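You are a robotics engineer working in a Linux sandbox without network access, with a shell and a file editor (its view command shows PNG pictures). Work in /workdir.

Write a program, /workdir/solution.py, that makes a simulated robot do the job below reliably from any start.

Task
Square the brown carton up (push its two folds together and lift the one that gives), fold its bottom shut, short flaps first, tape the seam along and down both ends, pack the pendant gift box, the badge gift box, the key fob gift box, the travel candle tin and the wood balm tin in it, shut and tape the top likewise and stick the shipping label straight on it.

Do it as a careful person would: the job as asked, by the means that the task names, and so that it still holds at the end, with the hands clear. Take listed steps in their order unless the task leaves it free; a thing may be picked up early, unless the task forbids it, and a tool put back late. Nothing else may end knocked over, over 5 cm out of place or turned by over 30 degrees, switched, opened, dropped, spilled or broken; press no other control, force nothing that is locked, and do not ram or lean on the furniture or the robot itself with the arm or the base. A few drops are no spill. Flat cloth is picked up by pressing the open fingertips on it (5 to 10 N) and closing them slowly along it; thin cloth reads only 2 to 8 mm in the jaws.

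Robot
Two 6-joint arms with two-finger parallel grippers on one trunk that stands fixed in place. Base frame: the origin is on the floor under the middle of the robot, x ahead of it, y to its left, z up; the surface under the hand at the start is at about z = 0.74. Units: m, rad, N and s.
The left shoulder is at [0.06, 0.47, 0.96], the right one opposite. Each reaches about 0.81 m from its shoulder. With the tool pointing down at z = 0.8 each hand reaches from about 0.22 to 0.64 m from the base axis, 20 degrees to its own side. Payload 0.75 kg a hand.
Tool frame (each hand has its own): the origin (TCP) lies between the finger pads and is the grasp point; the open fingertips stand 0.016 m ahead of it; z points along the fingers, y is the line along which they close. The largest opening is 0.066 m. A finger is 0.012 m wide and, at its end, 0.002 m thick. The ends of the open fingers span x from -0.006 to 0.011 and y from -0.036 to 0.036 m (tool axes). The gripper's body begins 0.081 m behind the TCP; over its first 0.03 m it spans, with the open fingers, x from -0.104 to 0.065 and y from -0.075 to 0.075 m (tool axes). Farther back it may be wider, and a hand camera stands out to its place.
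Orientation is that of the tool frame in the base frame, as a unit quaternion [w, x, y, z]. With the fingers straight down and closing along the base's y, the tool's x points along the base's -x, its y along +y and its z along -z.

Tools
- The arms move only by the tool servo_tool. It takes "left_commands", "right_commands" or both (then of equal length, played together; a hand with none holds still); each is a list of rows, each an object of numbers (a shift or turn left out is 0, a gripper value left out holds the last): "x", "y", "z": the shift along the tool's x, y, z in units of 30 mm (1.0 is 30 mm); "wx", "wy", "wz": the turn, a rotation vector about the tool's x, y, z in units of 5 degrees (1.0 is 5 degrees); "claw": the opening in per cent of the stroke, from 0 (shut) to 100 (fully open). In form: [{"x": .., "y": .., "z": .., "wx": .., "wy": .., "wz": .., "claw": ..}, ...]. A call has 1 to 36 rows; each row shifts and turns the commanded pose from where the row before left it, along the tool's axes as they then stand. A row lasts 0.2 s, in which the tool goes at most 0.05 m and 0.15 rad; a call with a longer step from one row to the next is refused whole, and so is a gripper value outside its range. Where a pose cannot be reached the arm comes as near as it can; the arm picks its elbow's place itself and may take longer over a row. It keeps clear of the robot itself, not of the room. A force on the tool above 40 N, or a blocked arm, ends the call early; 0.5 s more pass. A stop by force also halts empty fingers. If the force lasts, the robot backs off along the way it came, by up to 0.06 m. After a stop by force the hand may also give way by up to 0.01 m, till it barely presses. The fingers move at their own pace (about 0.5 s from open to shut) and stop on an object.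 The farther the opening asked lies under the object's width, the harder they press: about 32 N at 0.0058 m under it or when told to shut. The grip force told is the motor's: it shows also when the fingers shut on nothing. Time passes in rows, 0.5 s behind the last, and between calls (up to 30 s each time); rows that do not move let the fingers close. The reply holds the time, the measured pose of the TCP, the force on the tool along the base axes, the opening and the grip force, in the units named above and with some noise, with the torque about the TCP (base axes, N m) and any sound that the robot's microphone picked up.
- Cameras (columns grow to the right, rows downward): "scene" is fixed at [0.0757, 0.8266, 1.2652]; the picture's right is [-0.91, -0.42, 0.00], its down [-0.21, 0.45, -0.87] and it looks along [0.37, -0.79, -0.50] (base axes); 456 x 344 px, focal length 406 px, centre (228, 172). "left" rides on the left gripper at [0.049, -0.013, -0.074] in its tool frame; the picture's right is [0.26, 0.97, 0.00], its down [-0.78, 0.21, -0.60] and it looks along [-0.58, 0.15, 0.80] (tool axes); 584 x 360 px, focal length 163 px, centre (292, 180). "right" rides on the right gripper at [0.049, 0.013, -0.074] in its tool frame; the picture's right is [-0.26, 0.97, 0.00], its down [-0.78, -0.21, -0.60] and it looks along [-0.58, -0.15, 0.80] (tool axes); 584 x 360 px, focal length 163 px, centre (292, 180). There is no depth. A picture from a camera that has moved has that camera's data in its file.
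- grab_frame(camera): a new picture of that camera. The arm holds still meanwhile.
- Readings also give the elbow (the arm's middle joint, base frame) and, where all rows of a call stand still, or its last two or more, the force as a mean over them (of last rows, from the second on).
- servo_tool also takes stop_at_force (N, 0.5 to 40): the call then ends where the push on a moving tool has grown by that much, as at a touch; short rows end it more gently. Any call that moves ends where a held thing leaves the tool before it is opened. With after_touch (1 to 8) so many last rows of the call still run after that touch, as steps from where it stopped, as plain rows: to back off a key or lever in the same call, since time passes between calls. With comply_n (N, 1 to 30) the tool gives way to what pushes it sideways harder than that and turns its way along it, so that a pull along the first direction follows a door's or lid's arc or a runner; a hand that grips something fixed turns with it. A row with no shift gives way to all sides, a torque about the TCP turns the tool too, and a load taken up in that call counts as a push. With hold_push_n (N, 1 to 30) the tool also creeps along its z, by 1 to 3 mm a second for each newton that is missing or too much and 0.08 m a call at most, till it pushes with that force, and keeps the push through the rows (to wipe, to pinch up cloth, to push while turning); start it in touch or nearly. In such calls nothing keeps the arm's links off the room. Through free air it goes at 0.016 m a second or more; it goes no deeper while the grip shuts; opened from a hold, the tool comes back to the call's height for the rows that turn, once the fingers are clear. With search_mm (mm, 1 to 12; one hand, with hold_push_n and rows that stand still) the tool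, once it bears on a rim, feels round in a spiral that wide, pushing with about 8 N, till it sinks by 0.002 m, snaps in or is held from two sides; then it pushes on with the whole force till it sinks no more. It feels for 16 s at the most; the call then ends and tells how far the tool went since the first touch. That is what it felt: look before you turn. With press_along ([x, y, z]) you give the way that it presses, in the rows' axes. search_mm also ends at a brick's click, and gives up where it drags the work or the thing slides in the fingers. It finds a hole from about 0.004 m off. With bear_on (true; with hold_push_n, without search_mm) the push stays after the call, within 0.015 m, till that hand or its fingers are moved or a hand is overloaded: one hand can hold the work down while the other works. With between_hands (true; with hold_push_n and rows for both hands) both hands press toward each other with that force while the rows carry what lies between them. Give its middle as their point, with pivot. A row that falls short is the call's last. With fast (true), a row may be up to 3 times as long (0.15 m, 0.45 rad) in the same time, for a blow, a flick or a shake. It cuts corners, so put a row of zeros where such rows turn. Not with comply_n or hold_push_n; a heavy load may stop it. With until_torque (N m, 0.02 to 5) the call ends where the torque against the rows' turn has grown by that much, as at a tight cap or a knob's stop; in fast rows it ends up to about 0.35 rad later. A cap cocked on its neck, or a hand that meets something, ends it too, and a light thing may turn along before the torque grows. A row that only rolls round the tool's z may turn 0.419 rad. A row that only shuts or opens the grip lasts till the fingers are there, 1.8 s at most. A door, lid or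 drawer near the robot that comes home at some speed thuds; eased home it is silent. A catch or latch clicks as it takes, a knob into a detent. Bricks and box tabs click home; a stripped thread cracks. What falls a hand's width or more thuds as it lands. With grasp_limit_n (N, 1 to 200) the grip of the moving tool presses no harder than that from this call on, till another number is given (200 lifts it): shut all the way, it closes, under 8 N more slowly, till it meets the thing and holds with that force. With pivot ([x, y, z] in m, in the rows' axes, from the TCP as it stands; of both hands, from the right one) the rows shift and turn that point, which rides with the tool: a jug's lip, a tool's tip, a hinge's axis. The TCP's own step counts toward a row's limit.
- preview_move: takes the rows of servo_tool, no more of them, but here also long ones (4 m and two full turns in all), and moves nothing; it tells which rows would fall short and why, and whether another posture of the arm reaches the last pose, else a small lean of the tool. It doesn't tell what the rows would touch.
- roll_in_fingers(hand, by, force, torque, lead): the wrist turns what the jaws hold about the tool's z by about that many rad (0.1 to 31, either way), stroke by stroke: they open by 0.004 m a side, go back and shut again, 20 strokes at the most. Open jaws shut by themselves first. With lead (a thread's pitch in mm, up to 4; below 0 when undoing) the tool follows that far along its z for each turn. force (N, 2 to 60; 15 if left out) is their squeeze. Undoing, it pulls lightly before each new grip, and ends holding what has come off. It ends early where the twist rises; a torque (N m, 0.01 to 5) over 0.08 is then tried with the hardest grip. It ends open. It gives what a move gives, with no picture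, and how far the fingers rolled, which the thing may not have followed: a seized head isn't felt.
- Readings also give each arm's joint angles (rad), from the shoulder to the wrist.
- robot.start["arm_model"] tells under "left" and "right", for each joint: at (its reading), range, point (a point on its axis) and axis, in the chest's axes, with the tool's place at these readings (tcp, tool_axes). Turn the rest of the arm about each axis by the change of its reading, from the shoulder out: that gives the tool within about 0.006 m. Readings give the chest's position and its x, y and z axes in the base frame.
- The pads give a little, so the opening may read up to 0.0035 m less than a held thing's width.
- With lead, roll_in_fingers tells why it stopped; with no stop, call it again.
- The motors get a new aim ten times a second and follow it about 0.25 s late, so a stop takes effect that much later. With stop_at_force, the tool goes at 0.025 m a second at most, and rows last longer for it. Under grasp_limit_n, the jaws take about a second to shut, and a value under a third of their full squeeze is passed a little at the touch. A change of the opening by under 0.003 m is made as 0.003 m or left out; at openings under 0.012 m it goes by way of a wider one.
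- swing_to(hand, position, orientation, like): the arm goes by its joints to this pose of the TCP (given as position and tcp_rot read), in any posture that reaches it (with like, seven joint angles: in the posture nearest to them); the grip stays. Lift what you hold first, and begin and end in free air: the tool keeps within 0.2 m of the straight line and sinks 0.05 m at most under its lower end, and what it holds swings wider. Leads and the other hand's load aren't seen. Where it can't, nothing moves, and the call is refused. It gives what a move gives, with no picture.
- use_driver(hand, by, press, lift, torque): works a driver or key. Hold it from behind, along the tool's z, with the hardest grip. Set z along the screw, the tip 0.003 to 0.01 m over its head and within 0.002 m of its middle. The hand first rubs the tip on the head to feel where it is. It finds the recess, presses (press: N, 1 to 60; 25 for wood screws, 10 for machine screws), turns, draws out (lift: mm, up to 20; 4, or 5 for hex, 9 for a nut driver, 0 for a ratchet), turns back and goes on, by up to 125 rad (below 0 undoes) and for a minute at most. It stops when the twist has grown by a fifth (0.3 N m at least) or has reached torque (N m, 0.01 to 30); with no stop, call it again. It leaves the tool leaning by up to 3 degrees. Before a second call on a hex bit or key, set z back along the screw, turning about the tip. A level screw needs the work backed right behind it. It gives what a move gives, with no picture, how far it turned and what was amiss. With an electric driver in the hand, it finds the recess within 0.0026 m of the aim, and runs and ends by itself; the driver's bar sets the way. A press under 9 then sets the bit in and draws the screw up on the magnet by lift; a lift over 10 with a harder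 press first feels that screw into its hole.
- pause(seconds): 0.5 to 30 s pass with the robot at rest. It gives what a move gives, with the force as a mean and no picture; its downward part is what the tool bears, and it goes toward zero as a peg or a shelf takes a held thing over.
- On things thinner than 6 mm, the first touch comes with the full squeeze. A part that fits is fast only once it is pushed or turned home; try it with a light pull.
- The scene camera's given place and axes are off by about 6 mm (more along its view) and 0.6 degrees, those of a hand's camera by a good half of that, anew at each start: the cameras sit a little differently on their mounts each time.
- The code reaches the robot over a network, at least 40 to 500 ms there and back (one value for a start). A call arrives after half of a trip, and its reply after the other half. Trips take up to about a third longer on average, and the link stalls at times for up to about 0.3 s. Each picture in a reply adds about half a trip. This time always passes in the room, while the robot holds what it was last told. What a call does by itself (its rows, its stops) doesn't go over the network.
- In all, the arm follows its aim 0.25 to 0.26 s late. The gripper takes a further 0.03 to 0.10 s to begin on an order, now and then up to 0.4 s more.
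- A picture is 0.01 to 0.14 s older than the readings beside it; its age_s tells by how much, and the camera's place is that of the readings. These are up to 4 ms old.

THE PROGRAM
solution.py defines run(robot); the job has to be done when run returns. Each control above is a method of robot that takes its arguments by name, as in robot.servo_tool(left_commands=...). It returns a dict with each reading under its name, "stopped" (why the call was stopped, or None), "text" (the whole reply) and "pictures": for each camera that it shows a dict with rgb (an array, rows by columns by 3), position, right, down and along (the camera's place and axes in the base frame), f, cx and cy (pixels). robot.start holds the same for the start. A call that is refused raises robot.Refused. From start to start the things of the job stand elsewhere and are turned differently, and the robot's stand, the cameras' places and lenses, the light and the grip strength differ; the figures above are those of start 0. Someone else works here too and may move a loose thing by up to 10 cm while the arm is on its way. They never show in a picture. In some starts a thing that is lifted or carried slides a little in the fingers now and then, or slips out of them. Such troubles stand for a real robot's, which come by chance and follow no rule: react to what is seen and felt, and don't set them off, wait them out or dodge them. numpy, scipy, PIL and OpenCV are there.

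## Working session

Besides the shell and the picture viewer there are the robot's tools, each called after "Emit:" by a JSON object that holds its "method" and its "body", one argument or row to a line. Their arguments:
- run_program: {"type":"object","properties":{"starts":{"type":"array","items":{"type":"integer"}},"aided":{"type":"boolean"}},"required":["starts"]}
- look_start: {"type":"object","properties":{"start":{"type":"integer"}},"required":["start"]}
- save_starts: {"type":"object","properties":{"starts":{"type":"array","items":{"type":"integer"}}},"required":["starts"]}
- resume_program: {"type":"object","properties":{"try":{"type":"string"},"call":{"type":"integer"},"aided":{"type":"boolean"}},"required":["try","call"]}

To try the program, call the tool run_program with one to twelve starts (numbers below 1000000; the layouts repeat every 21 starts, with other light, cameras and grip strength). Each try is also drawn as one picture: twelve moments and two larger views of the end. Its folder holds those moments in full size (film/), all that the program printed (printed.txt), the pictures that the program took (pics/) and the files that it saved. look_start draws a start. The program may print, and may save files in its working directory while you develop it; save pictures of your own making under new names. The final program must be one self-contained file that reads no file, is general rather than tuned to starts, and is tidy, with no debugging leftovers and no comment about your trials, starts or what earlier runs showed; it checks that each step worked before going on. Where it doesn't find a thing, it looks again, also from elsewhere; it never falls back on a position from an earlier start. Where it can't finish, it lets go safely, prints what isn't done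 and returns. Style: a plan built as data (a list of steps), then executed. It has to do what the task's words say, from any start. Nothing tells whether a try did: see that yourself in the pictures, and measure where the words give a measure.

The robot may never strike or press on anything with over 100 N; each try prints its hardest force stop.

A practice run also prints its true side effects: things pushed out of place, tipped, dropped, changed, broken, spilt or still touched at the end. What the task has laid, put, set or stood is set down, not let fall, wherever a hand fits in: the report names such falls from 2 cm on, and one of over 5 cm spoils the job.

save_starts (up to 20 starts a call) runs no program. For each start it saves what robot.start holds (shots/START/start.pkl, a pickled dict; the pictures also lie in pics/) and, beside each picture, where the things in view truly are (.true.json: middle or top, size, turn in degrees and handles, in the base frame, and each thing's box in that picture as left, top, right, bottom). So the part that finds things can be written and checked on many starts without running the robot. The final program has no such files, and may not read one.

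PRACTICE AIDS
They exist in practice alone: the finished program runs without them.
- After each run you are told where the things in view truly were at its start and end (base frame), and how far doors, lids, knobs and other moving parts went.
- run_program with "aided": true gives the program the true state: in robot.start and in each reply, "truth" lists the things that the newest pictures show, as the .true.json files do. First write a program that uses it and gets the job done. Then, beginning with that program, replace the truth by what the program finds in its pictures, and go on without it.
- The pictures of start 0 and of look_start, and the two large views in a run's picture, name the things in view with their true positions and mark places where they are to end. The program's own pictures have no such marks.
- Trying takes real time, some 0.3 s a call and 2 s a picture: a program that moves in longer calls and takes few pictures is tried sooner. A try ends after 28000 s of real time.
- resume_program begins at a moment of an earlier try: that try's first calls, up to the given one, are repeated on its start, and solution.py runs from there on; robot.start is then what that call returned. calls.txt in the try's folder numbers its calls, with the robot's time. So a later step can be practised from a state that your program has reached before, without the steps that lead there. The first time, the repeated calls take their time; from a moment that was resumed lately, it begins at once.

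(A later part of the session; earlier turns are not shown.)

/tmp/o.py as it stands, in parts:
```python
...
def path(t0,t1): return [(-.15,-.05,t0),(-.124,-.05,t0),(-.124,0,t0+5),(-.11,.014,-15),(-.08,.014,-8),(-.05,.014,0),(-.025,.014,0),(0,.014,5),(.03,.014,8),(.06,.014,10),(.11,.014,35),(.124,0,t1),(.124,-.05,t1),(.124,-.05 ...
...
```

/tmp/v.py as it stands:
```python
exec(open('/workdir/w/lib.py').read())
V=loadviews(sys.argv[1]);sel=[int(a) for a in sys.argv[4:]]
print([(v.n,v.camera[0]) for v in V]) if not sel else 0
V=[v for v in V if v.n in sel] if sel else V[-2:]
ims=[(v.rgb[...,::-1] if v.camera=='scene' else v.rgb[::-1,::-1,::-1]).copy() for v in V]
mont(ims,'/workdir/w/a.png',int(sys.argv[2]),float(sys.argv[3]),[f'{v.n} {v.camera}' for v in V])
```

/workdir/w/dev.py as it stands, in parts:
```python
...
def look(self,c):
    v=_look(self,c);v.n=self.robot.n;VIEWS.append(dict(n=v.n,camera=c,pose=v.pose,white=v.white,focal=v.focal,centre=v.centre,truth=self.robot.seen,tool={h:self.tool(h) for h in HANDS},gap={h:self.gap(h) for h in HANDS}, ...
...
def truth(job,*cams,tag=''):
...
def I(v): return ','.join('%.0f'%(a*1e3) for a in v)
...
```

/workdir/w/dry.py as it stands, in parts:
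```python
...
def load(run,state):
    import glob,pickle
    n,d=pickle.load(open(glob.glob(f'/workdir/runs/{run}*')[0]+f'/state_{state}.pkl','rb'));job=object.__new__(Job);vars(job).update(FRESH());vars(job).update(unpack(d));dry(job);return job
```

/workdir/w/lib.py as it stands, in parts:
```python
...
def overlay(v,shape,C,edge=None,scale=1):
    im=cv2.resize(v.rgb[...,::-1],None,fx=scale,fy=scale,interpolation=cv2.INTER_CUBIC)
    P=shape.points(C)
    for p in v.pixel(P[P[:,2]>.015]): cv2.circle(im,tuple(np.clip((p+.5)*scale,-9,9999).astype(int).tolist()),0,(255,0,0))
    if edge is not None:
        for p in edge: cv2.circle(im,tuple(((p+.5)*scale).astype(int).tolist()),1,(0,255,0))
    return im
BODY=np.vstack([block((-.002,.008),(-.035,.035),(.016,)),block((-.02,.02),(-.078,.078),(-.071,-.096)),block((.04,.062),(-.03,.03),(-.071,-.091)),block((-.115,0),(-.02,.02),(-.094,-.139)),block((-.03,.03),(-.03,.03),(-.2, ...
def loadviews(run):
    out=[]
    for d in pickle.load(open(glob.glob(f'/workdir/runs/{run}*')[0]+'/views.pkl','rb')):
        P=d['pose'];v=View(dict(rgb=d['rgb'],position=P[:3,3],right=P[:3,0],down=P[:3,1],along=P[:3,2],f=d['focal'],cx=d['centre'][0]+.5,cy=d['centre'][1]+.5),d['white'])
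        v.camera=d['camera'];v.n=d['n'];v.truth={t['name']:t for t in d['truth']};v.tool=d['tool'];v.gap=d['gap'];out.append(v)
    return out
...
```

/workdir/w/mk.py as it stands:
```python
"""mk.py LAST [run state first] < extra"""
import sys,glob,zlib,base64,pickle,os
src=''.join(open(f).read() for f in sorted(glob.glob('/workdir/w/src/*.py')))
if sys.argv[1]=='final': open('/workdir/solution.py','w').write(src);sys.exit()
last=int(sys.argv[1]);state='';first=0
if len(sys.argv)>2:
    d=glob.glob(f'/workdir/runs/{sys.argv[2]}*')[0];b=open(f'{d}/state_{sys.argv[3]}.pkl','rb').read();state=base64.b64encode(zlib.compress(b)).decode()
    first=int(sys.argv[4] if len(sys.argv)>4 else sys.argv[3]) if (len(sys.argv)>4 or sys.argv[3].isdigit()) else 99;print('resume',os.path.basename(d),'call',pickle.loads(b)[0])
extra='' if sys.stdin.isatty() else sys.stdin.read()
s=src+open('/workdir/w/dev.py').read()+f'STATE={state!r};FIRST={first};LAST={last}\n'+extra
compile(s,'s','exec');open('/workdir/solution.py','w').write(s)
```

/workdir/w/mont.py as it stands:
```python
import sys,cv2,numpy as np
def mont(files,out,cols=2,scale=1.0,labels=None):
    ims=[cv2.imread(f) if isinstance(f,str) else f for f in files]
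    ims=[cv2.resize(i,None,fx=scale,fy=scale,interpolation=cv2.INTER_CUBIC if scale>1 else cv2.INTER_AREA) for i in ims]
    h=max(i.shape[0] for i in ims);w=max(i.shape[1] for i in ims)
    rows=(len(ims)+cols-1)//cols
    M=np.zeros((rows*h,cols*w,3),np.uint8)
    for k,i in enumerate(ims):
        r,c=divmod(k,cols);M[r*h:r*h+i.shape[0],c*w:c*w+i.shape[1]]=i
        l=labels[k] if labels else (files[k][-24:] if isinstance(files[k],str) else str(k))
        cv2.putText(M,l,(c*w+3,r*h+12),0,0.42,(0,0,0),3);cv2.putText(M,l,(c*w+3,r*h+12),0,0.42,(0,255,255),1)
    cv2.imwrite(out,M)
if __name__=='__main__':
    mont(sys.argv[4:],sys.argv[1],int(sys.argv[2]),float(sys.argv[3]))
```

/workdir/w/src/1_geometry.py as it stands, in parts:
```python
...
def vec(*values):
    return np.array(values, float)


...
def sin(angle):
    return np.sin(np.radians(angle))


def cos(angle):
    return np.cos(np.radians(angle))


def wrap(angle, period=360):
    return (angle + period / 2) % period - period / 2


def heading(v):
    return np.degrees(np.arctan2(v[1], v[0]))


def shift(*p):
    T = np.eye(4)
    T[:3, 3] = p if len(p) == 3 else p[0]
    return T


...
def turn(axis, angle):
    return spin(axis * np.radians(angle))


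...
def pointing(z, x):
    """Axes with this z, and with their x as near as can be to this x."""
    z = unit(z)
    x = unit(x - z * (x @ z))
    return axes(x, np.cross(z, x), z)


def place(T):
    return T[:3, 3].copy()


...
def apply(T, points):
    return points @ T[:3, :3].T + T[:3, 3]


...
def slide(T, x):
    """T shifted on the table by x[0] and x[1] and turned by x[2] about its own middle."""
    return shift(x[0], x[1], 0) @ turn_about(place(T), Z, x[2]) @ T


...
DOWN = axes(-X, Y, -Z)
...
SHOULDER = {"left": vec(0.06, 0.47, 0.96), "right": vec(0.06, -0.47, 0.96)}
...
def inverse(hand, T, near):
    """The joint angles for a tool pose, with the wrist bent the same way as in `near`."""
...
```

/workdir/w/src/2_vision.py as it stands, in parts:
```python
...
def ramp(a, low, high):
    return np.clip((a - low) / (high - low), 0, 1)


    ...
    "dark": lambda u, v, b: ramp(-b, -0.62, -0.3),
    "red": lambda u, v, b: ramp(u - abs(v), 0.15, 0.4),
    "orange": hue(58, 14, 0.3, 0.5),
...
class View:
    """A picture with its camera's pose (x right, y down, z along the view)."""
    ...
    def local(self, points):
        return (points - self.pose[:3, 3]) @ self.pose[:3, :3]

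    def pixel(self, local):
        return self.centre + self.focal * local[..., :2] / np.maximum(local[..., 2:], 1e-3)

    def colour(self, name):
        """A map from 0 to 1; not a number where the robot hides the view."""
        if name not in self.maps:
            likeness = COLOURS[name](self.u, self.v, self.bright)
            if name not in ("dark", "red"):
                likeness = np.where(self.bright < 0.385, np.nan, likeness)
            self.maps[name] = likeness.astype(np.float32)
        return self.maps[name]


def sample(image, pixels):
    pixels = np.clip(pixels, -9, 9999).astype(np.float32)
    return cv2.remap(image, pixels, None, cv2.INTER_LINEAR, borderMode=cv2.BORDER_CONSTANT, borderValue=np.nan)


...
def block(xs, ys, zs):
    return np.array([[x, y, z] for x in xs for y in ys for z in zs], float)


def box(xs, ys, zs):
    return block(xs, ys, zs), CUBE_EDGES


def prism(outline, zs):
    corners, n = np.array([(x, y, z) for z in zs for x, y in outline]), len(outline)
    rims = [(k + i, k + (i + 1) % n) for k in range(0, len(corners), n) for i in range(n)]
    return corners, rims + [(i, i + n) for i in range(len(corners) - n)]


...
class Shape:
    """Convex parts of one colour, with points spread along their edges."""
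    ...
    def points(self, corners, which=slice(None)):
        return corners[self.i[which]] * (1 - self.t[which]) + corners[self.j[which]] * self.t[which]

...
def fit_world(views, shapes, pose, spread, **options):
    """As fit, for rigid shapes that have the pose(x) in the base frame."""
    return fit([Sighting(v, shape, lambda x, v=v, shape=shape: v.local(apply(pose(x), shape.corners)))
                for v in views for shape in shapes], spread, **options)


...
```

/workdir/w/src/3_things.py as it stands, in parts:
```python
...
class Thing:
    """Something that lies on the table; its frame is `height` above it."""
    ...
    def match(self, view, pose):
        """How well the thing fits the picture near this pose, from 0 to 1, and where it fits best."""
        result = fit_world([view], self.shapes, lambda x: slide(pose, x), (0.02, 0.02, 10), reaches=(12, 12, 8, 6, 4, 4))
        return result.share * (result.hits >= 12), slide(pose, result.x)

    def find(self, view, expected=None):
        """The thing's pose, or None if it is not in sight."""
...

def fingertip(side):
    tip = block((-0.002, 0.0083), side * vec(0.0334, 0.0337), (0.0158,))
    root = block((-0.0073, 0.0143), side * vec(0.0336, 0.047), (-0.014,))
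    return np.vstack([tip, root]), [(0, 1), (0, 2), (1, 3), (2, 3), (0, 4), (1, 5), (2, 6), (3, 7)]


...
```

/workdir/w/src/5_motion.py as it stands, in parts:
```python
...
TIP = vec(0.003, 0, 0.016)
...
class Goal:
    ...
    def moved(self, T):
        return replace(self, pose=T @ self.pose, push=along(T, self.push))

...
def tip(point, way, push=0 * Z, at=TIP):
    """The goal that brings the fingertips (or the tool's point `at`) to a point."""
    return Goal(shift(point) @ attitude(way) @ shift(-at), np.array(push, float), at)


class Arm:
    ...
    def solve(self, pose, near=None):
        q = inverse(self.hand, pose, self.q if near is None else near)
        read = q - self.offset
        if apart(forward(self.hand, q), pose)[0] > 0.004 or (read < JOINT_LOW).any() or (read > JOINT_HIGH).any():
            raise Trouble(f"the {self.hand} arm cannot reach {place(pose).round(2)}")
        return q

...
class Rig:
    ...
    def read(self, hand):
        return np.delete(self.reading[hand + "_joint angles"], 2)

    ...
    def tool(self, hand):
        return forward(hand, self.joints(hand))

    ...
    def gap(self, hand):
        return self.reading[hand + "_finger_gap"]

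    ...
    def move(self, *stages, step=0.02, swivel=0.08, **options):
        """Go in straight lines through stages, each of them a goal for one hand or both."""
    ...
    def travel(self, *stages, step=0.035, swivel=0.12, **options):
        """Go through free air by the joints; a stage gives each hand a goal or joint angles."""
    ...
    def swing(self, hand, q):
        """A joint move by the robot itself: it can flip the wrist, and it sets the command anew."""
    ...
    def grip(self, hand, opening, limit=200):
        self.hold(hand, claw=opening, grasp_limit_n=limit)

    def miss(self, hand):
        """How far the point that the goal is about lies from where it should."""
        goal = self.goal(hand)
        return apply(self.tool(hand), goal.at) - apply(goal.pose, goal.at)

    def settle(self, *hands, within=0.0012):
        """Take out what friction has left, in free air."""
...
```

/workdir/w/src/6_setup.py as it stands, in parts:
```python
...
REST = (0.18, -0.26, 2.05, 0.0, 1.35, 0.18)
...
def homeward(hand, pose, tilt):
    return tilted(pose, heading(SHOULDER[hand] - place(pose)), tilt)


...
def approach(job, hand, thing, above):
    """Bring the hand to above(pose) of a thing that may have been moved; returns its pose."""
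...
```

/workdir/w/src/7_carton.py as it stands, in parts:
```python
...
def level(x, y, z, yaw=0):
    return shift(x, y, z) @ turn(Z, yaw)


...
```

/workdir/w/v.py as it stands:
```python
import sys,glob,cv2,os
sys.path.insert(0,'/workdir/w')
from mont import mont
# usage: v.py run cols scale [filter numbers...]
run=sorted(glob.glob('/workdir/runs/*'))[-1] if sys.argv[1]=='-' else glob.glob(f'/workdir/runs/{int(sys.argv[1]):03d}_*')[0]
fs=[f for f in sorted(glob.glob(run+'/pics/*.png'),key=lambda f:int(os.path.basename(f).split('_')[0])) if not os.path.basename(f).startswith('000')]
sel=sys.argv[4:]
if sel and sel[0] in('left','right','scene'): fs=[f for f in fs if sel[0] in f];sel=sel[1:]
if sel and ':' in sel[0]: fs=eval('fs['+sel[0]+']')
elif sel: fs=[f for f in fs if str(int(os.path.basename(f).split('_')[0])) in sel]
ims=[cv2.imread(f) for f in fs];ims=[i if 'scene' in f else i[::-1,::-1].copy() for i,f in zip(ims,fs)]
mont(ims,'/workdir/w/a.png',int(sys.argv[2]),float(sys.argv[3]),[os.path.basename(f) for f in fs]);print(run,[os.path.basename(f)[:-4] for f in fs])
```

Emit:
{"method": "resume_program", "body": {
  "try": "084_start4",
  "call": 574,
  "aided": true
}}

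```text
start 4: the program ran to its end; ended at 899 s after 11 calls; force stops 0; side effects: none; picture: runs/085_start4/film.png
truly, at the start (base frame, m): brown carton middle [0.425, 0.105, 0.742], turned -90.0 degrees; pendant gift box middle [0.31, 0.295, 0.753], turned -86.0 degrees; brown carton inside top [0.38, 0.105, 0.818], turned -90.0 degrees; badge gift box middle [0.315, 0.39, 0.756], turned -96.0 degrees; key fob gift box middle [0.395, 0.3, 0.751], turned -93.0 degrees; travel candle tin middle [0.405, 0.4, 0.759], turned -90.0 degrees; wood balm tin middle [0.435, -0.39, 0.752], turned -90.0 degrees; shipping label middle [0.54, 0.34, 0.815], turned -90.0 degrees; brown carton back bottom flap middle [0.336, -0.045, 0.751], turned to 0.0 degrees (shut 90.0, open 0.0); brown carton front bottom flap middle [0.336, 0.105, 0.742], turned to 0.0 degrees (shut 90.0, open 0.0); brown carton back wall middle [0.425, -0.045, 0.751], turned to 178.0 degrees (shut 90.0, open 0.0); brown carton left bottom flap middle [0.34, 0.14, 0.748], turned to 0.0 degrees (shut 90.0, open 0.0); brown carton left wall middle [0.425, 0.14, 0.748], turned to 2.0 degrees (shut 90.0, open 0.0); label feeder middle [0.566, 0.34, 0.777], turned -90.0 degrees; brown carton back top flap middle [0.514, -0.045, 0.751], turned to 0.0 degrees (shut 90.0, open 0.0); brown carton front top flap middle [0.514, 0.105, 0.742], turned to 0.0 degrees (shut 90.0, open 0.0)
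truly, at the end (base frame, m): brown carton middle [0.396, 0.034, 0.792], turned -56.0 degrees; travel candle tin middle [0.369, 0.012, 0.789], turned -100.0 degrees; wood balm tin middle [0.317, -0.02, 0.81], turned -31.0 degrees; shipping label middle [0.543, 0.336, 0.815], turned -87.0 degrees; brown carton right top flap middle [0.375, -0.074, 0.835], turned to 96.8 degrees (shut 90.0, open 0.0); brown carton back top flap middle [0.298, -0.04, 0.866], turned to 53.4 degrees (shut 90.0, open 0.0); brown carton right wall middle [0.398, -0.104, 0.792], turned to 87.6 degrees (shut 90.0, open 0.0); red tape gun middle [0.487, -0.251, 0.769], turned -8.0 degrees; brown carton front top flap middle [0.371, 0.017, 0.866], turned to 53.3 degrees (shut 90.0, open 0.0); label feeder middle [0.569, 0.337, 0.777], turned -87.0 degrees; brown carton back wall middle [0.273, -0.057, 0.792], turned to 92.4 degrees (shut 90.0, open 0.0); brown carton left top flap middle [0.294, 0.05, 0.835], turned to 96.6 degrees (shut 90.0, open 0.0); brown carton left wall middle [0.272, 0.081, 0.792], turned to 87.6 degrees (shut 90.0, open 0.0); brown carton front bottom flap middle [0.365, 0.013, 0.742], turned to 90.1 degrees (shut 90.0, open 0.0)
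truly, parts that move: brown carton back bottom flap turns from 90 (shut) to 0 (open) degrees: 0 at the start, 0 to 90.5 on the way, 90.1 at the end; brown carton front bottom flap turns from 90 (shut) to 0 (open) degrees: 0 at the start, 0 to 90.5 on the way, 90.1 at the end; brown carton back wall turns from 90 (shut) to 0 (open) degrees: 178 at the start, 92.4 to 178 on the way, 92.4 at the end; brown carton left bottom flap turns from 90 (shut) to 0 (open) degrees: 0 at the start, 0 to 97.5 on the way, 93.9 at the end; brown carton left wall turns from 90 (shut) to 0 (open) degrees: 2 at the start, 2 to 87.6 on the way, 87.6 at the end; brown carton back top flap turns from 90 (shut) to 0 (open) degrees: 0 at the start, -79.3 to 90.5 on the way, 53.4 at the end; brown carton front top flap turns from 90 (shut) to 0 (open) degrees: 0 at the start, -77.3 to 90.5 on the way, 53.3 at the end; brown carton right bottom flap turns from 90 (shut) to 0 (open) degrees: 97.5 at the start, 93.7 to 97.5 on the way, 93.7 at the end
```

```bash
cd /workdir; cat runs/085_start4/printed.txt; python3 /tmp/v.py 085 1 1;  python3 - <<'E'
exec(open('/workdir/w/lib.py').read())
V=loadviews('085')
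mont([v.rgb[::-1,::-1,::-1].copy() for v in V[:4]],'/workdir/w/a.png',2,1.1,[f'{v.n} {v.camera}' for v in V[:4]])
E
```

```text
[(576, 'l'), (578, 'l'), (581, 'l'), (583, 'l'), (585, 'l')]
```

View /workdir/w/a.png

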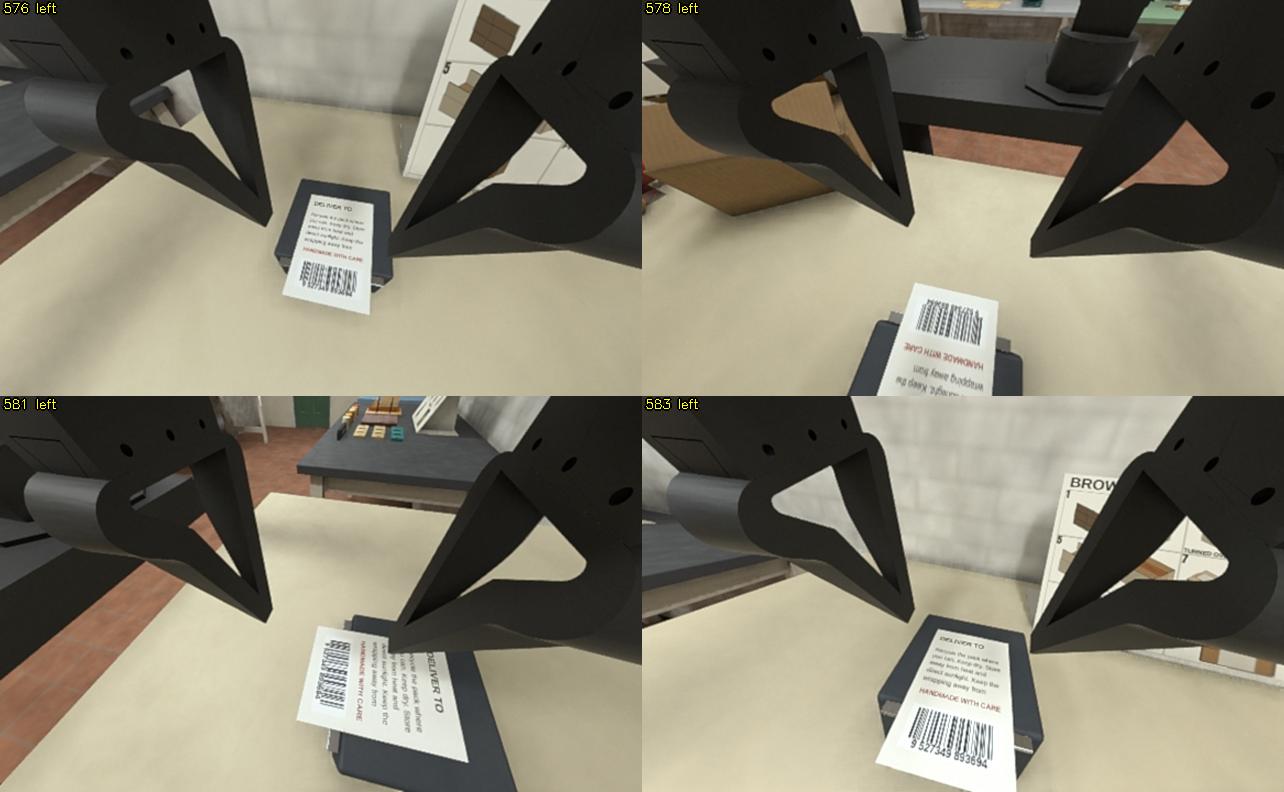

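```bash
cd /workdir; cat > /tmp/e.py <<'E'
exec(open('/workdir/w/lib.py').read())
import json
def stats(v,t):
    L=level(*t['centre'],t['yaw'])
    o=[]
    for P in (block((-.033,.033),np.linspace(-.05,.05,6),(0,)),block((-.05,.05),np.linspace(-.0,.07,6),(0,))):
        p=v.pixel(v.local(apply(L,P)))[None];o.append(np.array([np.nanpercentile(sample(i,p)[0],70 if not o else 50) for i in (v.u,v.v,v.bright)]))
    return o
for n in range(21):
    s=pickle.load(open(f'shots/{n}/start.pkl','rb'));o=[]
    for c in ('scene','left'):
        v=View(s['pictures'][c]);T={t['name']:t for t in json.load(open(f'shots/{n}/pics/000_{c}.true.json'))['things']}
        if 'shipping label' in T: o+=[c[0],*stats(v,T['shipping label'])]
    print(n,*o)
for v in loadviews('085'): print(v.n,stats(v,v.truth['shipping label']))
E
python3 /tmp/e.py 2>&1 | grep -v -i warn
```

```text
0 s [-0.05 -0.12  1.39] [-0.09 -0.18  0.42] l [-0.05 -0.11  1.2 ] [-0.01 -0.02  0.8 ]
1 s [-0.05 -0.11  1.3 ] [-0.04 -0.08  0.66] l [-0.06 -0.12  1.29] [-0.   -0.    0.95]
2 s [-0.05 -0.11  1.32] [-0.06 -0.13  0.48] l [-0.01 -0.03  1.12] [-0.04 -0.1   0.42]
3 s [-0.05 -0.1   1.33] [-0.09 -0.16  0.45] l [-0.04 -0.1   1.44] [-0.1  -0.18  0.45]
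4 s [-0.06 -0.12  1.47] [-0.06 -0.13  0.47] l [-0.05 -0.11  1.47] [-0.09 -0.17  0.46]
5 s [-0.05 -0.11  1.41] [-0.04 -0.08  0.57] l [-0.07 -0.12  1.5 ] [-0.09 -0.17  0.49]
6 s [-0.06 -0.13  1.3 ] [-0.07 -0.15  0.61] l [-0.06 -0.11  1.54] [-0.09 -0.17  0.48]
7 s [-0.02 -0.04  1.36] [-0.02 -0.03  1.05] l [-0.05 -0.12  1.01] [ 0.   -0.03  0.79]
8 s [-0.05 -0.12  1.35] [-0.08 -0.15  0.45] l [-0.05 -0.12  1.53] [-0.09 -0.19  0.48]
9 s [-0.04 -0.1   1.43] [-0.05 -0.1   0.9 ] l [-0.06 -0.12  1.39] [-0.07 -0.13  0.48]
10 s [-0.05 -0.1   1.51] [-0.08 -0.16  0.44] l [-0.05 -0.11  1.49] [-0.01 -0.03  0.83]
11 s [-0.04 -0.12  1.07] [-0.01 -0.01  0.86] l [ 0.08 -0.03  1.15] [ 0.04 -0.1   0.39]
12 s [-0.05 -0.12  1.38] [-0.06 -0.11  0.48] l [-0.04 -0.1   1.34] [-0.09 -0.15  0.46]
13 s [-0.06 -0.12  1.36] [-0.09 -0.18  0.49] l [-0.05 -0.12  1.27] [-0.03 -0.06  0.57]
14 s [-0.01 -0.04  1.08] [-0.02 -0.04  0.59] l [-0.05 -0.11  1.49] [-0.09 -0.19  0.47]
15 s [-0.04 -0.11  1.21] [-0.06 -0.13  0.86] l [-0.01 -0.06  0.48] [-0.02 -0.06  0.35]
16 s [-0.05 -0.12  1.31] [-0.06 -0.12  0.83] l [-0.07 -0.12  1.49] [-0.09 -0.18  0.48]
17 s [-0.04 -0.12  1.39] [-0.03 -0.07  0.86] l [-0.01 -0.05  1.35] [-0.01 -0.07  0.39]
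18 s [-0.07 -0.12  1.2 ] [-0.05 -0.11  0.58] l [-0.01 -0.03  0.47] [-0.04 -0.08  0.41]
19 s [-0.05 -0.11  1.29] [-0.03 -0.05  0.81] l [-0.04 -0.11  1.42] [-0.08 -0.17  0.44]
20 s [-0.05 -0.11  1.21] [-0.09 -0.18  0.46] l [-0.04 -0.11  1.42] [-0.06 -0.13  0.49]
576 [array([-0.05, -0.11,  1.35], dtype=float32), array([-0.1 , -0.18,  0.42], dtype=float32)]
578 [array([-0.05, -0.1 ,  1.36], dtype=float32), array([-0.1 , -0.19,  0.46], dtype=float32)]
581 [array([-0.03, -0.09,  1.38], dtype=float32), array([-0.09, -0.17,  0.39], dtype=float32)]
583 [array([-0.04, -0.1 ,  1.42], dtype=float32), array([-0.1 , -0.18,  0.45], dtype=float32)]
585 [array([-0.05, -0.11,  1.43], dtype=float32), array([-0.09, -0.18,  0.47], dtype=float32)]
```

```bash
cd /workdir; python3 - <<'E'
import sys;sys.path.insert(0,'/workdir/w');from rep import *
rep('2_','''    "red": lambda''','''    "slate": lambda u, v, b: ramp(-v, 0.06, 0.13) * ramp(-b, -0.85, -0.6),
    "white": lambda u, v, b: ramp(-v, 0.03, 0.08) * ramp(b, 0.7, 1.1),
    "red": lambda''','''            if name not in ("dark", "red"):''','''            if name not in ("dark", "slate", "white", "red"):''')
rep('3_','''

def fingertip(side):''','''
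# The label's frame lies in its middle, with y from its free end toward the back of the feeder.
LABEL_HALF = vec(0.038, 0.057)
PAPER = Shape("white", [prism(LABEL_HALF * vec((1, 1), (-1, 1), (-1, -1), (1, -1)), (0,))], 0.004)
FEEDER = Shape("slate", [box((-0.058, 0.058), (-0.023, 0.083), (-0.073, -0.002))], 0.012)
LABEL = Thing("shipping label", [PAPER, FEEDER], 0.075, range(-170, -9, 10))


def fingertip(side):''')
E
cat > /tmp/e.py <<'E'
exec(open('/workdir/w/lib.py').read())
ims=[]
def test(v,t,tag):
    t0=time.time();p=LABEL.find(v)
    if p is None: print(tag,'none',t and t['box']);return
    print(tag,'%.2f'%LABEL.match(v,p)[0],(place(p)-t['centre'])*1e3 if t else place(p),'%.1f'%wrap(heading(p[:3,0])-t['yaw']) if t else 'FALSE','%.1fs'%(time.time()-t0));return p
for v in loadviews('085')+[v for v in loadviews('084') if v.n in(280,283,306,309,331,334,358,361,384,387,276,277,278)]:
    p=test(v,v.truth.get('shipping label'),f'{v.n}{v.camera[0]}')
    if p is not None and len(ims)<4:
        im=overlay(v,FEEDER,v.local(apply(p,FEEDER.corners)),v.pixel(v.local(PAPER.points(apply(p,PAPER.corners)))),2);c=(v.pixel(v.local(place(p)))*2).astype(int);ims.append(cv2.getRectSubPix(im,(400,400),tuple(map(float,c))))
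mont(ims,'/workdir/w/a.png',4,.8,list('1234'))
E
python3 /tmp/e.py 2>&1 | grep -v -i warn
```

```text
576l 0.88 [-8.41 -2.29  0.  ] 0.1 0.1s
578l 0.88 [-8.52 -2.02  0.  ] -0.0 0.1s
Traceback (most recent call last):
  File "/tmp/e.py", line 8, in <module>
    p=test(v,v.truth.get('shipping label'),f'{v.n}{v.camera[0]}')
  File "/tmp/e.py", line 5, in test
    if p is None: print(tag,'none',t and t['box']);return
                                         ~^^^^^^^
KeyError: 'box'
```

View /workdir/w/a.png

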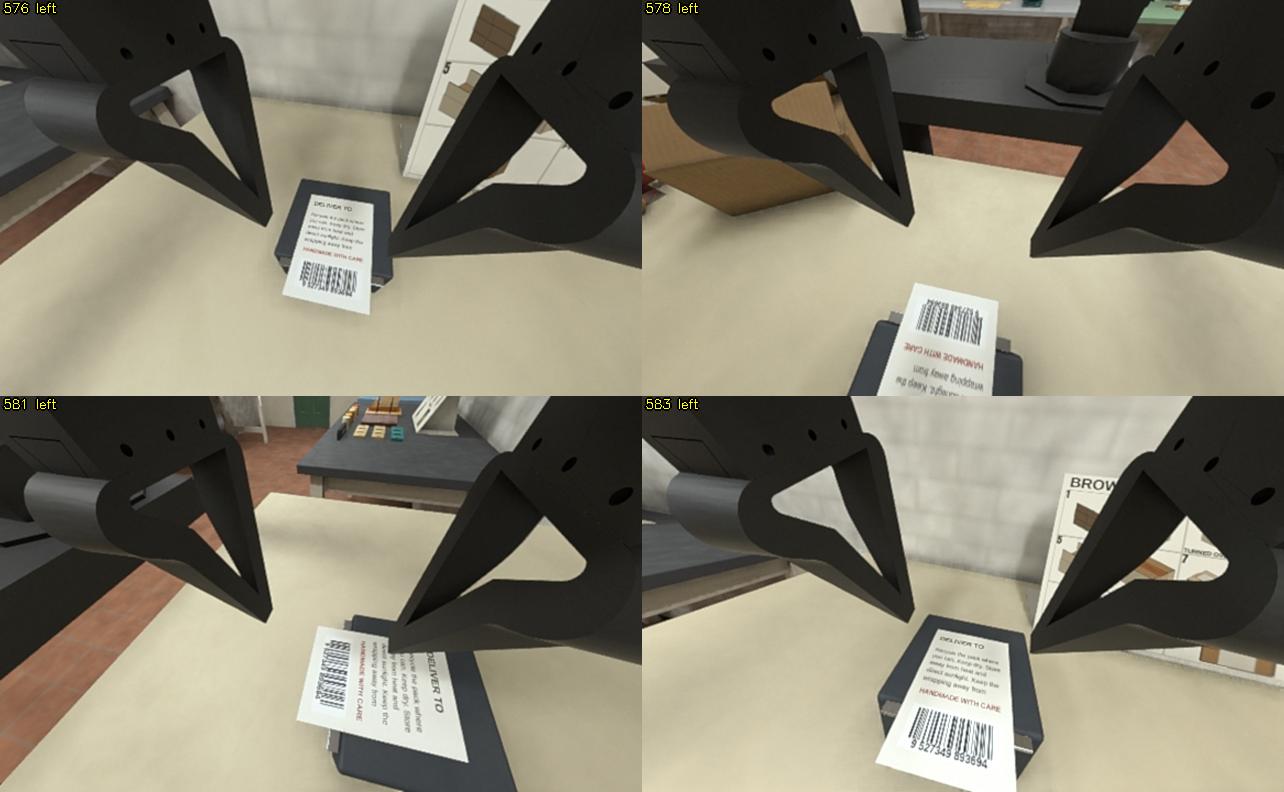

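```bash
cd /workdir; sed -i "s/t and t\['box'\]/bool(t)/" /tmp/e.py; python3 /tmp/e.py 2>&1 | grep -v -i warn
```

```text
576l 0.88 [-8.41 -2.29  0.  ] 0.1 0.1s
578l 0.88 [-8.52 -2.02  0.  ] -0.0 0.1s
581l none True
583l 0.91 [-8.23 -2.17  0.  ] 0.1 0.1s
585l 0.80 [-8.63 -0.96  0.  ] -0.1 0.1s
276l none True
277r 0.59 [-10.25  -4.32   0.  ] -3.1 0.1s
278s 0.89 [-10.67   0.67   0.  ] 1.8 0.1s
280l 0.81 [-8.98 -0.16  0.  ] -1.0 0.1s
283l none True
306l 0.82 [-8.99 -0.46  0.  ] -0.9 0.1s
309l none True
331l 0.82 [-8.73 -0.11  0.  ] -0.8 0.1s
334l none True
358l 0.77 [-8.61 -0.42  0.  ] -1.0 0.1s
361l none True
384l 0.77 [-8.8  -0.43  0.  ] -1.1 0.1s
387r none True
```

```bash
cd /workdir; cat > /tmp/e.py <<'E'
exec(open('/workdir/w/lib.py').read())
def way(t,s): return pointing(vec(0,cos(t),-sin(t)),s*X)
for t in (25,35):
  for s in (1,-1):
    print('tilt',t,'s',s)
    for nm,L in [('L0',level(.559,.384,.815,-76)),('L1',level(.516,.389,.815,-98)),('L2',level(.675,.254,.815,-87)),('L3',level(.555,.34,.815,-60)),('L4',level(.54,.34,.815,-90))]+[('c%d'%a,level(.425,-.075,.846,a)@shift(.032,0,0)@turn(Z,180)) for a in (30,46,70,90)]:
        g=tip(vec(0,-.04,0),way(t,s)).moved(L).pose
        print(' ',nm,inverse('left',g,REST),inverse('left',g,-np.array(REST))[3:],'%.3f'%norm(apply(g,-Z*.2)-SHOULDER['left']),(apply(g,BODY[4:]).min(0)*1e3).round())
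E
python3 /tmp/e.py
```

```text
tilt 25 s 1
  L0 [ 0.48  0.53  2.27 -2.26  0.89 -1.86] [ 0.88 -0.89  1.28] 0.308 [310. 291. 781.]
  L1 [ 0.2   0.45  2.55 -3.08  0.99 -1.58] [ 0.07 -0.99  1.56] 0.234 [266. 345. 781.]
  L2 [ 0.54  0.76  1.69 -2.12  0.63 -2.21] [ 1.02 -0.63  0.93] 0.445 [425. 187. 781.]
  L3 [ 0.7   0.64  1.97 -1.63  1.02 -2.16] [ 1.51 -1.02  0.98] 0.383 [323. 192. 781.]
  L4 [ 0.48  0.5   2.38 -2.58  0.9  -1.73] [ 0.56 -0.9   1.41] 0.280 [292. 281. 781.]
  c30 [ 0.86  0.65  1.78  2.74  0.44 -1.28] [-0.4  -0.44  1.86] 0.427 [305.   3. 812.]
  c46 [ 1.02  0.63  1.81 -2.63  0.48 -1.93] [ 0.51 -0.48  1.22] 0.419 [250. -21. 812.]
  c70 [ 1.23  0.72  1.62 -1.71  0.78 -2.47] [ 1.43 -0.78  0.67] 0.459 [193. -64. 812.]
  c90 [ 1.32  0.9   1.23 -1.31  1.14 -2.69] [ 1.83 -1.14  0.45] 0.527 [ 177. -102.  812.]
tilt 25 s -1
  L0 [ 0.49  0.53  2.26 -2.24  0.89  1.27] [ 0.9  -0.89 -1.87] 0.312 [311. 224. 781.]
  L1 [ 0.23  0.45  2.55 -3.05  0.99  1.56] [ 0.09 -0.99 -1.59] 0.234 [265. 290. 781.]
  L2 [ 0.55  0.76  1.68 -2.1   0.63  0.91] [ 1.04 -0.63 -2.23] 0.448 [425. 126. 781.]
  L3 [ 0.71  0.65  1.95 -1.62  1.03  0.96] [ 1.53 -1.03 -2.18] 0.389 [326. 143. 781.]
  L4 [ 0.5   0.5   2.37 -2.55  0.9   1.4 ] [ 0.59 -0.9  -1.74] 0.283 [292. 222. 781.]
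  c30 [0.88 0.64 1.78 2.77 0.44 1.84] [-0.37 -0.44 -1.3 ] 0.426 [256.  -4. 812.]
  c46 [ 1.03  0.63  1.81 -2.6   0.48  1.2 ] [ 0.54 -0.48 -1.95] 0.421 [229. -46. 812.]
  c70 [ 1.23  0.73  1.6  -1.69  0.78  0.65] [ 1.45 -0.78 -2.49] 0.464 [ 191. -111.  812.]
  c90 [ 1.33  0.92  1.19 -1.3   1.15  0.43] [ 1.84 -1.15 -2.71] 0.532 [ 177. -161.  812.]
tilt 35 s 1
  L0 [ 0.44  0.44  2.23 -2.1   0.64 -2.07] [ 1.04 -0.64  1.07] 0.319 [324. 292. 801.]
  L1 [ 0.2   0.33  2.5  -3.07  0.65 -1.6 ] [ 0.08 -0.65  1.54] 0.247 [280. 344. 801.]
  L2 [ 0.51  0.71  1.63 -1.73  0.46 -2.62] [ 1.41 -0.46  0.52] 0.458 [439. 187. 801.]
  L3 [ 0.66  0.56  1.96 -1.46  0.87 -2.36] [ 1.68 -0.87  0.78] 0.387 [336. 200. 801.]
  L4 [ 0.45  0.4   2.33 -2.47  0.61 -1.88] [ 0.68 -0.61  1.26] 0.293 [306. 281. 801.]
  c30 [ 0.87  0.61  1.69  2.24  0.19 -0.78] [-0.9  -0.19  2.36] 0.445 [312. -10. 832.]
  c46 [ 1.01  0.59  1.73 -2.14  0.23 -2.42] [ 1.   -0.23  0.72] 0.437 [260. -29. 832.]
  c70 [ 1.19  0.68  1.56 -1.39  0.67 -2.8 ] [ 1.75 -0.67  0.34] 0.471 [207. -68. 832.]
  c90 [ 1.29  0.86  1.2  -1.1   1.08 -2.86] [ 2.04 -1.08  0.28] 0.531 [ 191. -102.  832.]
tilt 35 s -1
  L0 [ 0.45  0.45  2.22 -2.08  0.65  1.05] [ 1.07 -0.65 -2.09] 0.323 [325. 226. 801.]
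  L1 [ 0.22  0.33  2.5  -3.03  0.65  1.53] [ 0.11 -0.65 -1.61] 0.248 [280. 289. 801.]
  L2 [ 0.52  0.72  1.61 -1.7   0.47  0.5 ] [ 1.44 -0.47 -2.64] 0.461 [440. 127. 801.]
  L3 [ 0.66  0.57  1.93 -1.45  0.87  0.76] [ 1.7  -0.87 -2.38] 0.392 [339. 149. 801.]
  L4 [ 0.47  0.4   2.32 -2.44  0.61  1.24] [ 0.71 -0.61 -1.9 ] 0.296 [306. 222. 801.]
  c30 [0.88 0.61 1.7  2.29 0.18 2.32] [-0.85 -0.18 -0.82] 0.444 [261. -15. 832.]
  c46 [ 1.02  0.6   1.72 -2.1   0.24  0.69] [ 1.04 -0.24 -2.45] 0.438 [237. -54. 832.]
  c70 [ 1.2   0.69  1.53 -1.37  0.68  0.32] [ 1.77 -0.68 -2.82] 0.475 [ 205. -115.  832.]
  c90 [ 1.29  0.88  1.16 -1.09  1.09  0.26] [ 2.05 -1.09 -2.88] 0.537 [ 191. -161.  832.]
```

```bash
cd /workdir; cat > w/src/8b_label.py <<'E'


# ---------------------------------------------------------------- the label

NIP = vec(0, -0.041, 0)


def nipping(label, offset=0 * Z, tilt=25):
    """The left hand's stage with one finger under the label's free end and one on it."""
    return {"left": tip(NIP + offset, pointing(vec(0, cos(tilt), -sin(tilt)), X)).moved(label)}


def take_label(job):
    rig = job.rig
    label = approach(job, "left", LABEL, lambda pose: tip(apply(pose, vec(0, -0.03, 0.09)), homeward("left", DOWN, 20)))
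    rig.travel({"left": REST})
    rig.swing("left", rig.arms["left"].solve(nipping(label, vec(0, -0.03, 0.12))["left"].pose, -vec(*REST)))
    rig.move(nipping(label, vec(0, -0.04, 0.04)))
    rig.settle("left")
    view = rig.look("left")
    r = fit_world([view], [PAPER], lambda x: shift(x[3] * Z) @ slide(label, x), (0.01, 0.01, 3, 0.005), reaches=(12, 8, 6, 4, 4)); print(r)
    rig.move(nipping(label, vec(0, -0.035, 0)), claw=45)
    rig.settle("left")
    rig.move(nipping(label), step=0.008)
    rig.settle("left")
    lab(job, "left", "scene")
    rig.grip("left", 0, limit=15)
    lab(job, "left", "scene")
    return label
E
cat >> w/dev.py <<'E'

def lab(job,*cams,tag=''):
    r=job.rig
    for c in cams: r.look(c)
    t,f=r.robot.T.get('shipping label'),r.robot.T.get('label feeder')
    print('   L',r.robot.n,tag,*([I(t['centre']),'yaw',t['yaw'],'tilt',t['tilt'],'size',I(t['size']),'z',I(t['foot_top_z'])] if t and t['n']>r.robot.n-len(cams) else ['unseen']),'feeder',*([I(f['centre']),f['yaw']] if f else []),'tip',I(apply(r.tool('left'),TIP)),'miss',I(r.miss('left')),'F',I(np.array(r.reading['left_wrist_force'])/1e3),'g%.1f'%(r.gap('left')*1e3))
E
cat > /tmp/x.py <<'E'
HEAR=True
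def extra(job):
    rig=job.rig;label=take_label(job)
    for y,z in ((0,.01),(.002,.02),(.006,.035),(.01,.05),(.012,.07),(.01,.1),(0,.13)):
        rig.move(nipping(label,vec(0,y,z)),step=.005);lab(job,'scene')
    rig.look('left')
E
python3 w/mk.py 18 084 19 </tmp/x.py
```

```text
resume 084_start4 call 574
```

Emit:
{"method": "resume_program", "body": {
  "try": "084_start4",
  "call": 574,
  "aided": true
}}

```text
start 4: the program ran to its end; ended at 910 s after 37 calls; force stops 0; side effects: order label is still touched; picture: runs/086_start4/film.png
truly, at the start (base frame, m): brown carton middle [0.425, 0.105, 0.742], turned -90.0 degrees; pendant gift box middle [0.31, 0.295, 0.753], turned -86.0 degrees; brown carton inside top [0.38, 0.105, 0.818], turned -90.0 degrees; badge gift box middle [0.315, 0.39, 0.756], turned -96.0 degrees; key fob gift box middle [0.395, 0.3, 0.751], turned -93.0 degrees; travel candle tin middle [0.405, 0.4, 0.759], turned -90.0 degrees; wood balm tin middle [0.435, -0.39, 0.752], turned -90.0 degrees; shipping label middle [0.54, 0.34, 0.815], turned -90.0 degrees; brown carton back bottom flap middle [0.336, -0.045, 0.751], turned to 0.0 degrees (shut 90.0, open 0.0); brown carton front bottom flap middle [0.336, 0.105, 0.742], turned to 0.0 degrees (shut 90.0, open 0.0); brown carton back wall middle [0.425, -0.045, 0.751], turned to 178.0 degrees (shut 90.0, open 0.0); brown carton left bottom flap middle [0.34, 0.14, 0.748], turned to 0.0 degrees (shut 90.0, open 0.0); brown carton left wall middle [0.425, 0.14, 0.748], turned to 2.0 degrees (shut 90.0, open 0.0); label feeder middle [0.566, 0.34, 0.777], turned -90.0 degrees; brown carton back top flap middle [0.514, -0.045, 0.751], turned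 to 0.0 degrees (shut 90.0, open 0.0); brown carton front top flap middle [0.514, 0.105, 0.742], turned to 0.0 degrees (shut 90.0, open 0.0)
truly, at the end (base frame, m): brown carton middle [0.396, 0.034, 0.792], turned -56.0 degrees; travel candle tin middle [0.369, 0.012, 0.789], turned -100.0 degrees; wood balm tin middle [0.317, -0.02, 0.81], turned -31.0 degrees; shipping label middle [0.531, 0.338, 0.923], turned -86.0 degrees; label feeder middle [0.569, 0.337, 0.777], turned -87.0 degrees; brown carton right top flap middle [0.375, -0.074, 0.835], turned to 96.8 degrees (shut 90.0, open 0.0); brown carton back top flap middle [0.298, -0.04, 0.866], turned to 53.4 degrees (shut 90.0, open 0.0); brown carton right wall middle [0.398, -0.104, 0.792], turned to 87.6 degrees (shut 90.0, open 0.0); red tape gun middle [0.487, -0.251, 0.769], turned -8.0 degrees; brown carton front top flap middle [0.371, 0.017, 0.866], turned to 53.3 degrees (shut 90.0, open 0.0); brown carton back wall middle [0.273, -0.057, 0.792], turned to 92.4 degrees (shut 90.0, open 0.0); brown carton left top flap middle [0.294, 0.05, 0.835], turned to 96.6 degrees (shut 90.0, open 0.0); brown carton left wall middle [0.272, 0.081, 0.792], turned to 87.6 degrees (shut 90.0, open 0.0); brown carton front bottom flap middle [0.365, 0.013, 0.742], turned to 90.1 degrees (shut 90.0, open 0.0)
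truly, parts that move: brown carton back bottom flap turns from 90 (shut) to 0 (open) degrees: 0 at the start, 0 to 0 on the way, 0 at the end; brown carton front bottom flap turns from 90 (shut) to 0 (open) degrees: 0 at the start, 0 to 90.1 on the way, 90.1 at the end; brown carton back wall turns from 90 (shut) to 0 (open) degrees: 178 at the start, 92.4 to 178 on the way, 92.4 at the end; brown carton left bottom flap turns from 90 (shut) to 0 (open) degrees: 0 at the start, 0 to 0 on the way, 0 at the end; brown carton left wall turns from 90 (shut) to 0 (open) degrees: 2 at the start, 2 to 87.6 on the way, 87.6 at the end; brown carton back top flap turns from 90 (shut) to 0 (open) degrees: 0 at the start, 0 to 53.4 on the way, 53.4 at the end; brown carton front top flap turns from 90 (shut) to 0 (open) degrees: 0 at the start, 0 to 53.3 on the way, 53.3 at the end; brown carton left top flap turns from 90 (shut) to 0 (open) degrees: 96.6 at the start, 96.6 to 96.6 on the way, 96.6 at the end
Fit(x=array([-0. , -0. , -0.1,  0. ]), spread=array([0. , 0. , 0.5, 0. ]), hits=92, share=0.9787234042553191)
   L 593  543,336,815 yaw -87.0 tilt 0 size 76,114,0 z 814,816 feeder 569,337,777 -87.0 tip 493,332,815 miss -1,0,-0 F -4,2,3 g30.0
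   L 596  544,336,822 yaw -87.0 tilt 0 size 76,114,0 z 815,830 feeder 569,337,777 -87.0 tip 497,331,821 miss 3,-1,6 F -13,4,11 g0.2
   L 598  541,338,825 yaw -86.0 tilt 6 size 76,114,0 z 815,836 feeder 569,337,777 -87.0 tip 493,333,826 miss -0,1,1 F 4,-2,-5 g0.0
   L 600  542,338,830 yaw -86.0 tilt 14 size 76,114,0 z 815,844 feeder 569,337,777 -87.0 tip 494,333,835 miss -1,1,-0 F 0,-1,-4 g0.0
   L 602  545,336,838 yaw -87.0 tilt 25 size 76,114,0 z 815,862 feeder 569,337,777 -87.0 tip 500,331,853 miss 0,-1,3 F -2,-0,-5 g0.0
   L 604  544,335,846 yaw -87.0 tilt 35 size 76,114,0 z 815,876 feeder 569,337,777 -87.0 tip 504,331,868 miss 0,-1,3 F -1,0,-5 g0.0
   L 606  544,335,864 yaw -87.0 tilt 38 size 76,114,0 z 831,896 feeder 569,337,777 -87.0 tip 505,331,887 miss -1,-1,2 F -1,-0,-5 g0.0
   L 608  542,337,893 yaw -87.0 tilt 39 size 76,114,0 z 861,926 feeder 569,337,777 -87.0 tip 504,333,917 miss 0,1,2 F 0,0,-6 g0.0
   L 610  531,338,923 yaw -86.0 tilt 39 size 76,114,0 z 890,956 feeder 569,337,777 -87.0 tip 492,333,948 miss -1,1,3 F 4,-2,-4 g0.0
```

```bash
cd /workdir; cat > /tmp/c.py <<'E'
"""c.py RUN cols scale n... : crops round the label"""
exec(open('/workdir/w/lib.py').read())
V=loadviews(sys.argv[1]);sel=[int(a) for a in sys.argv[4:]];ims=[];k=float(sys.argv[3]);V=[v for v in V if v.n in sel]
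for v in V:
    t=v.truth.get('shipping label');c=v.pixel(v.local(vec(*t['centre']) if t else apply(v.tool['left'],TIP)))
    h=110 if v.camera=='scene' else 200
    im=cv2.getRectSubPix(v.rgb[...,::-1].copy(),(int(h*1.4),h),tuple(map(float,c)));im=im if v.camera=='scene' else im[::-1,::-1]
    ims.append(cv2.resize((255*(im/255.)**.7).astype(np.uint8),(int(420*k),int(300*k)),interpolation=cv2.INTER_CUBIC))
mont(ims,'/workdir/w/a.png',int(sys.argv[2]),1,[f'{v.n} {v.camera}' for v in V])
E
python3 /tmp/c.py 086 3 1 592 593 595 596 600 604 606 610 611
```

```text
(no output)
```

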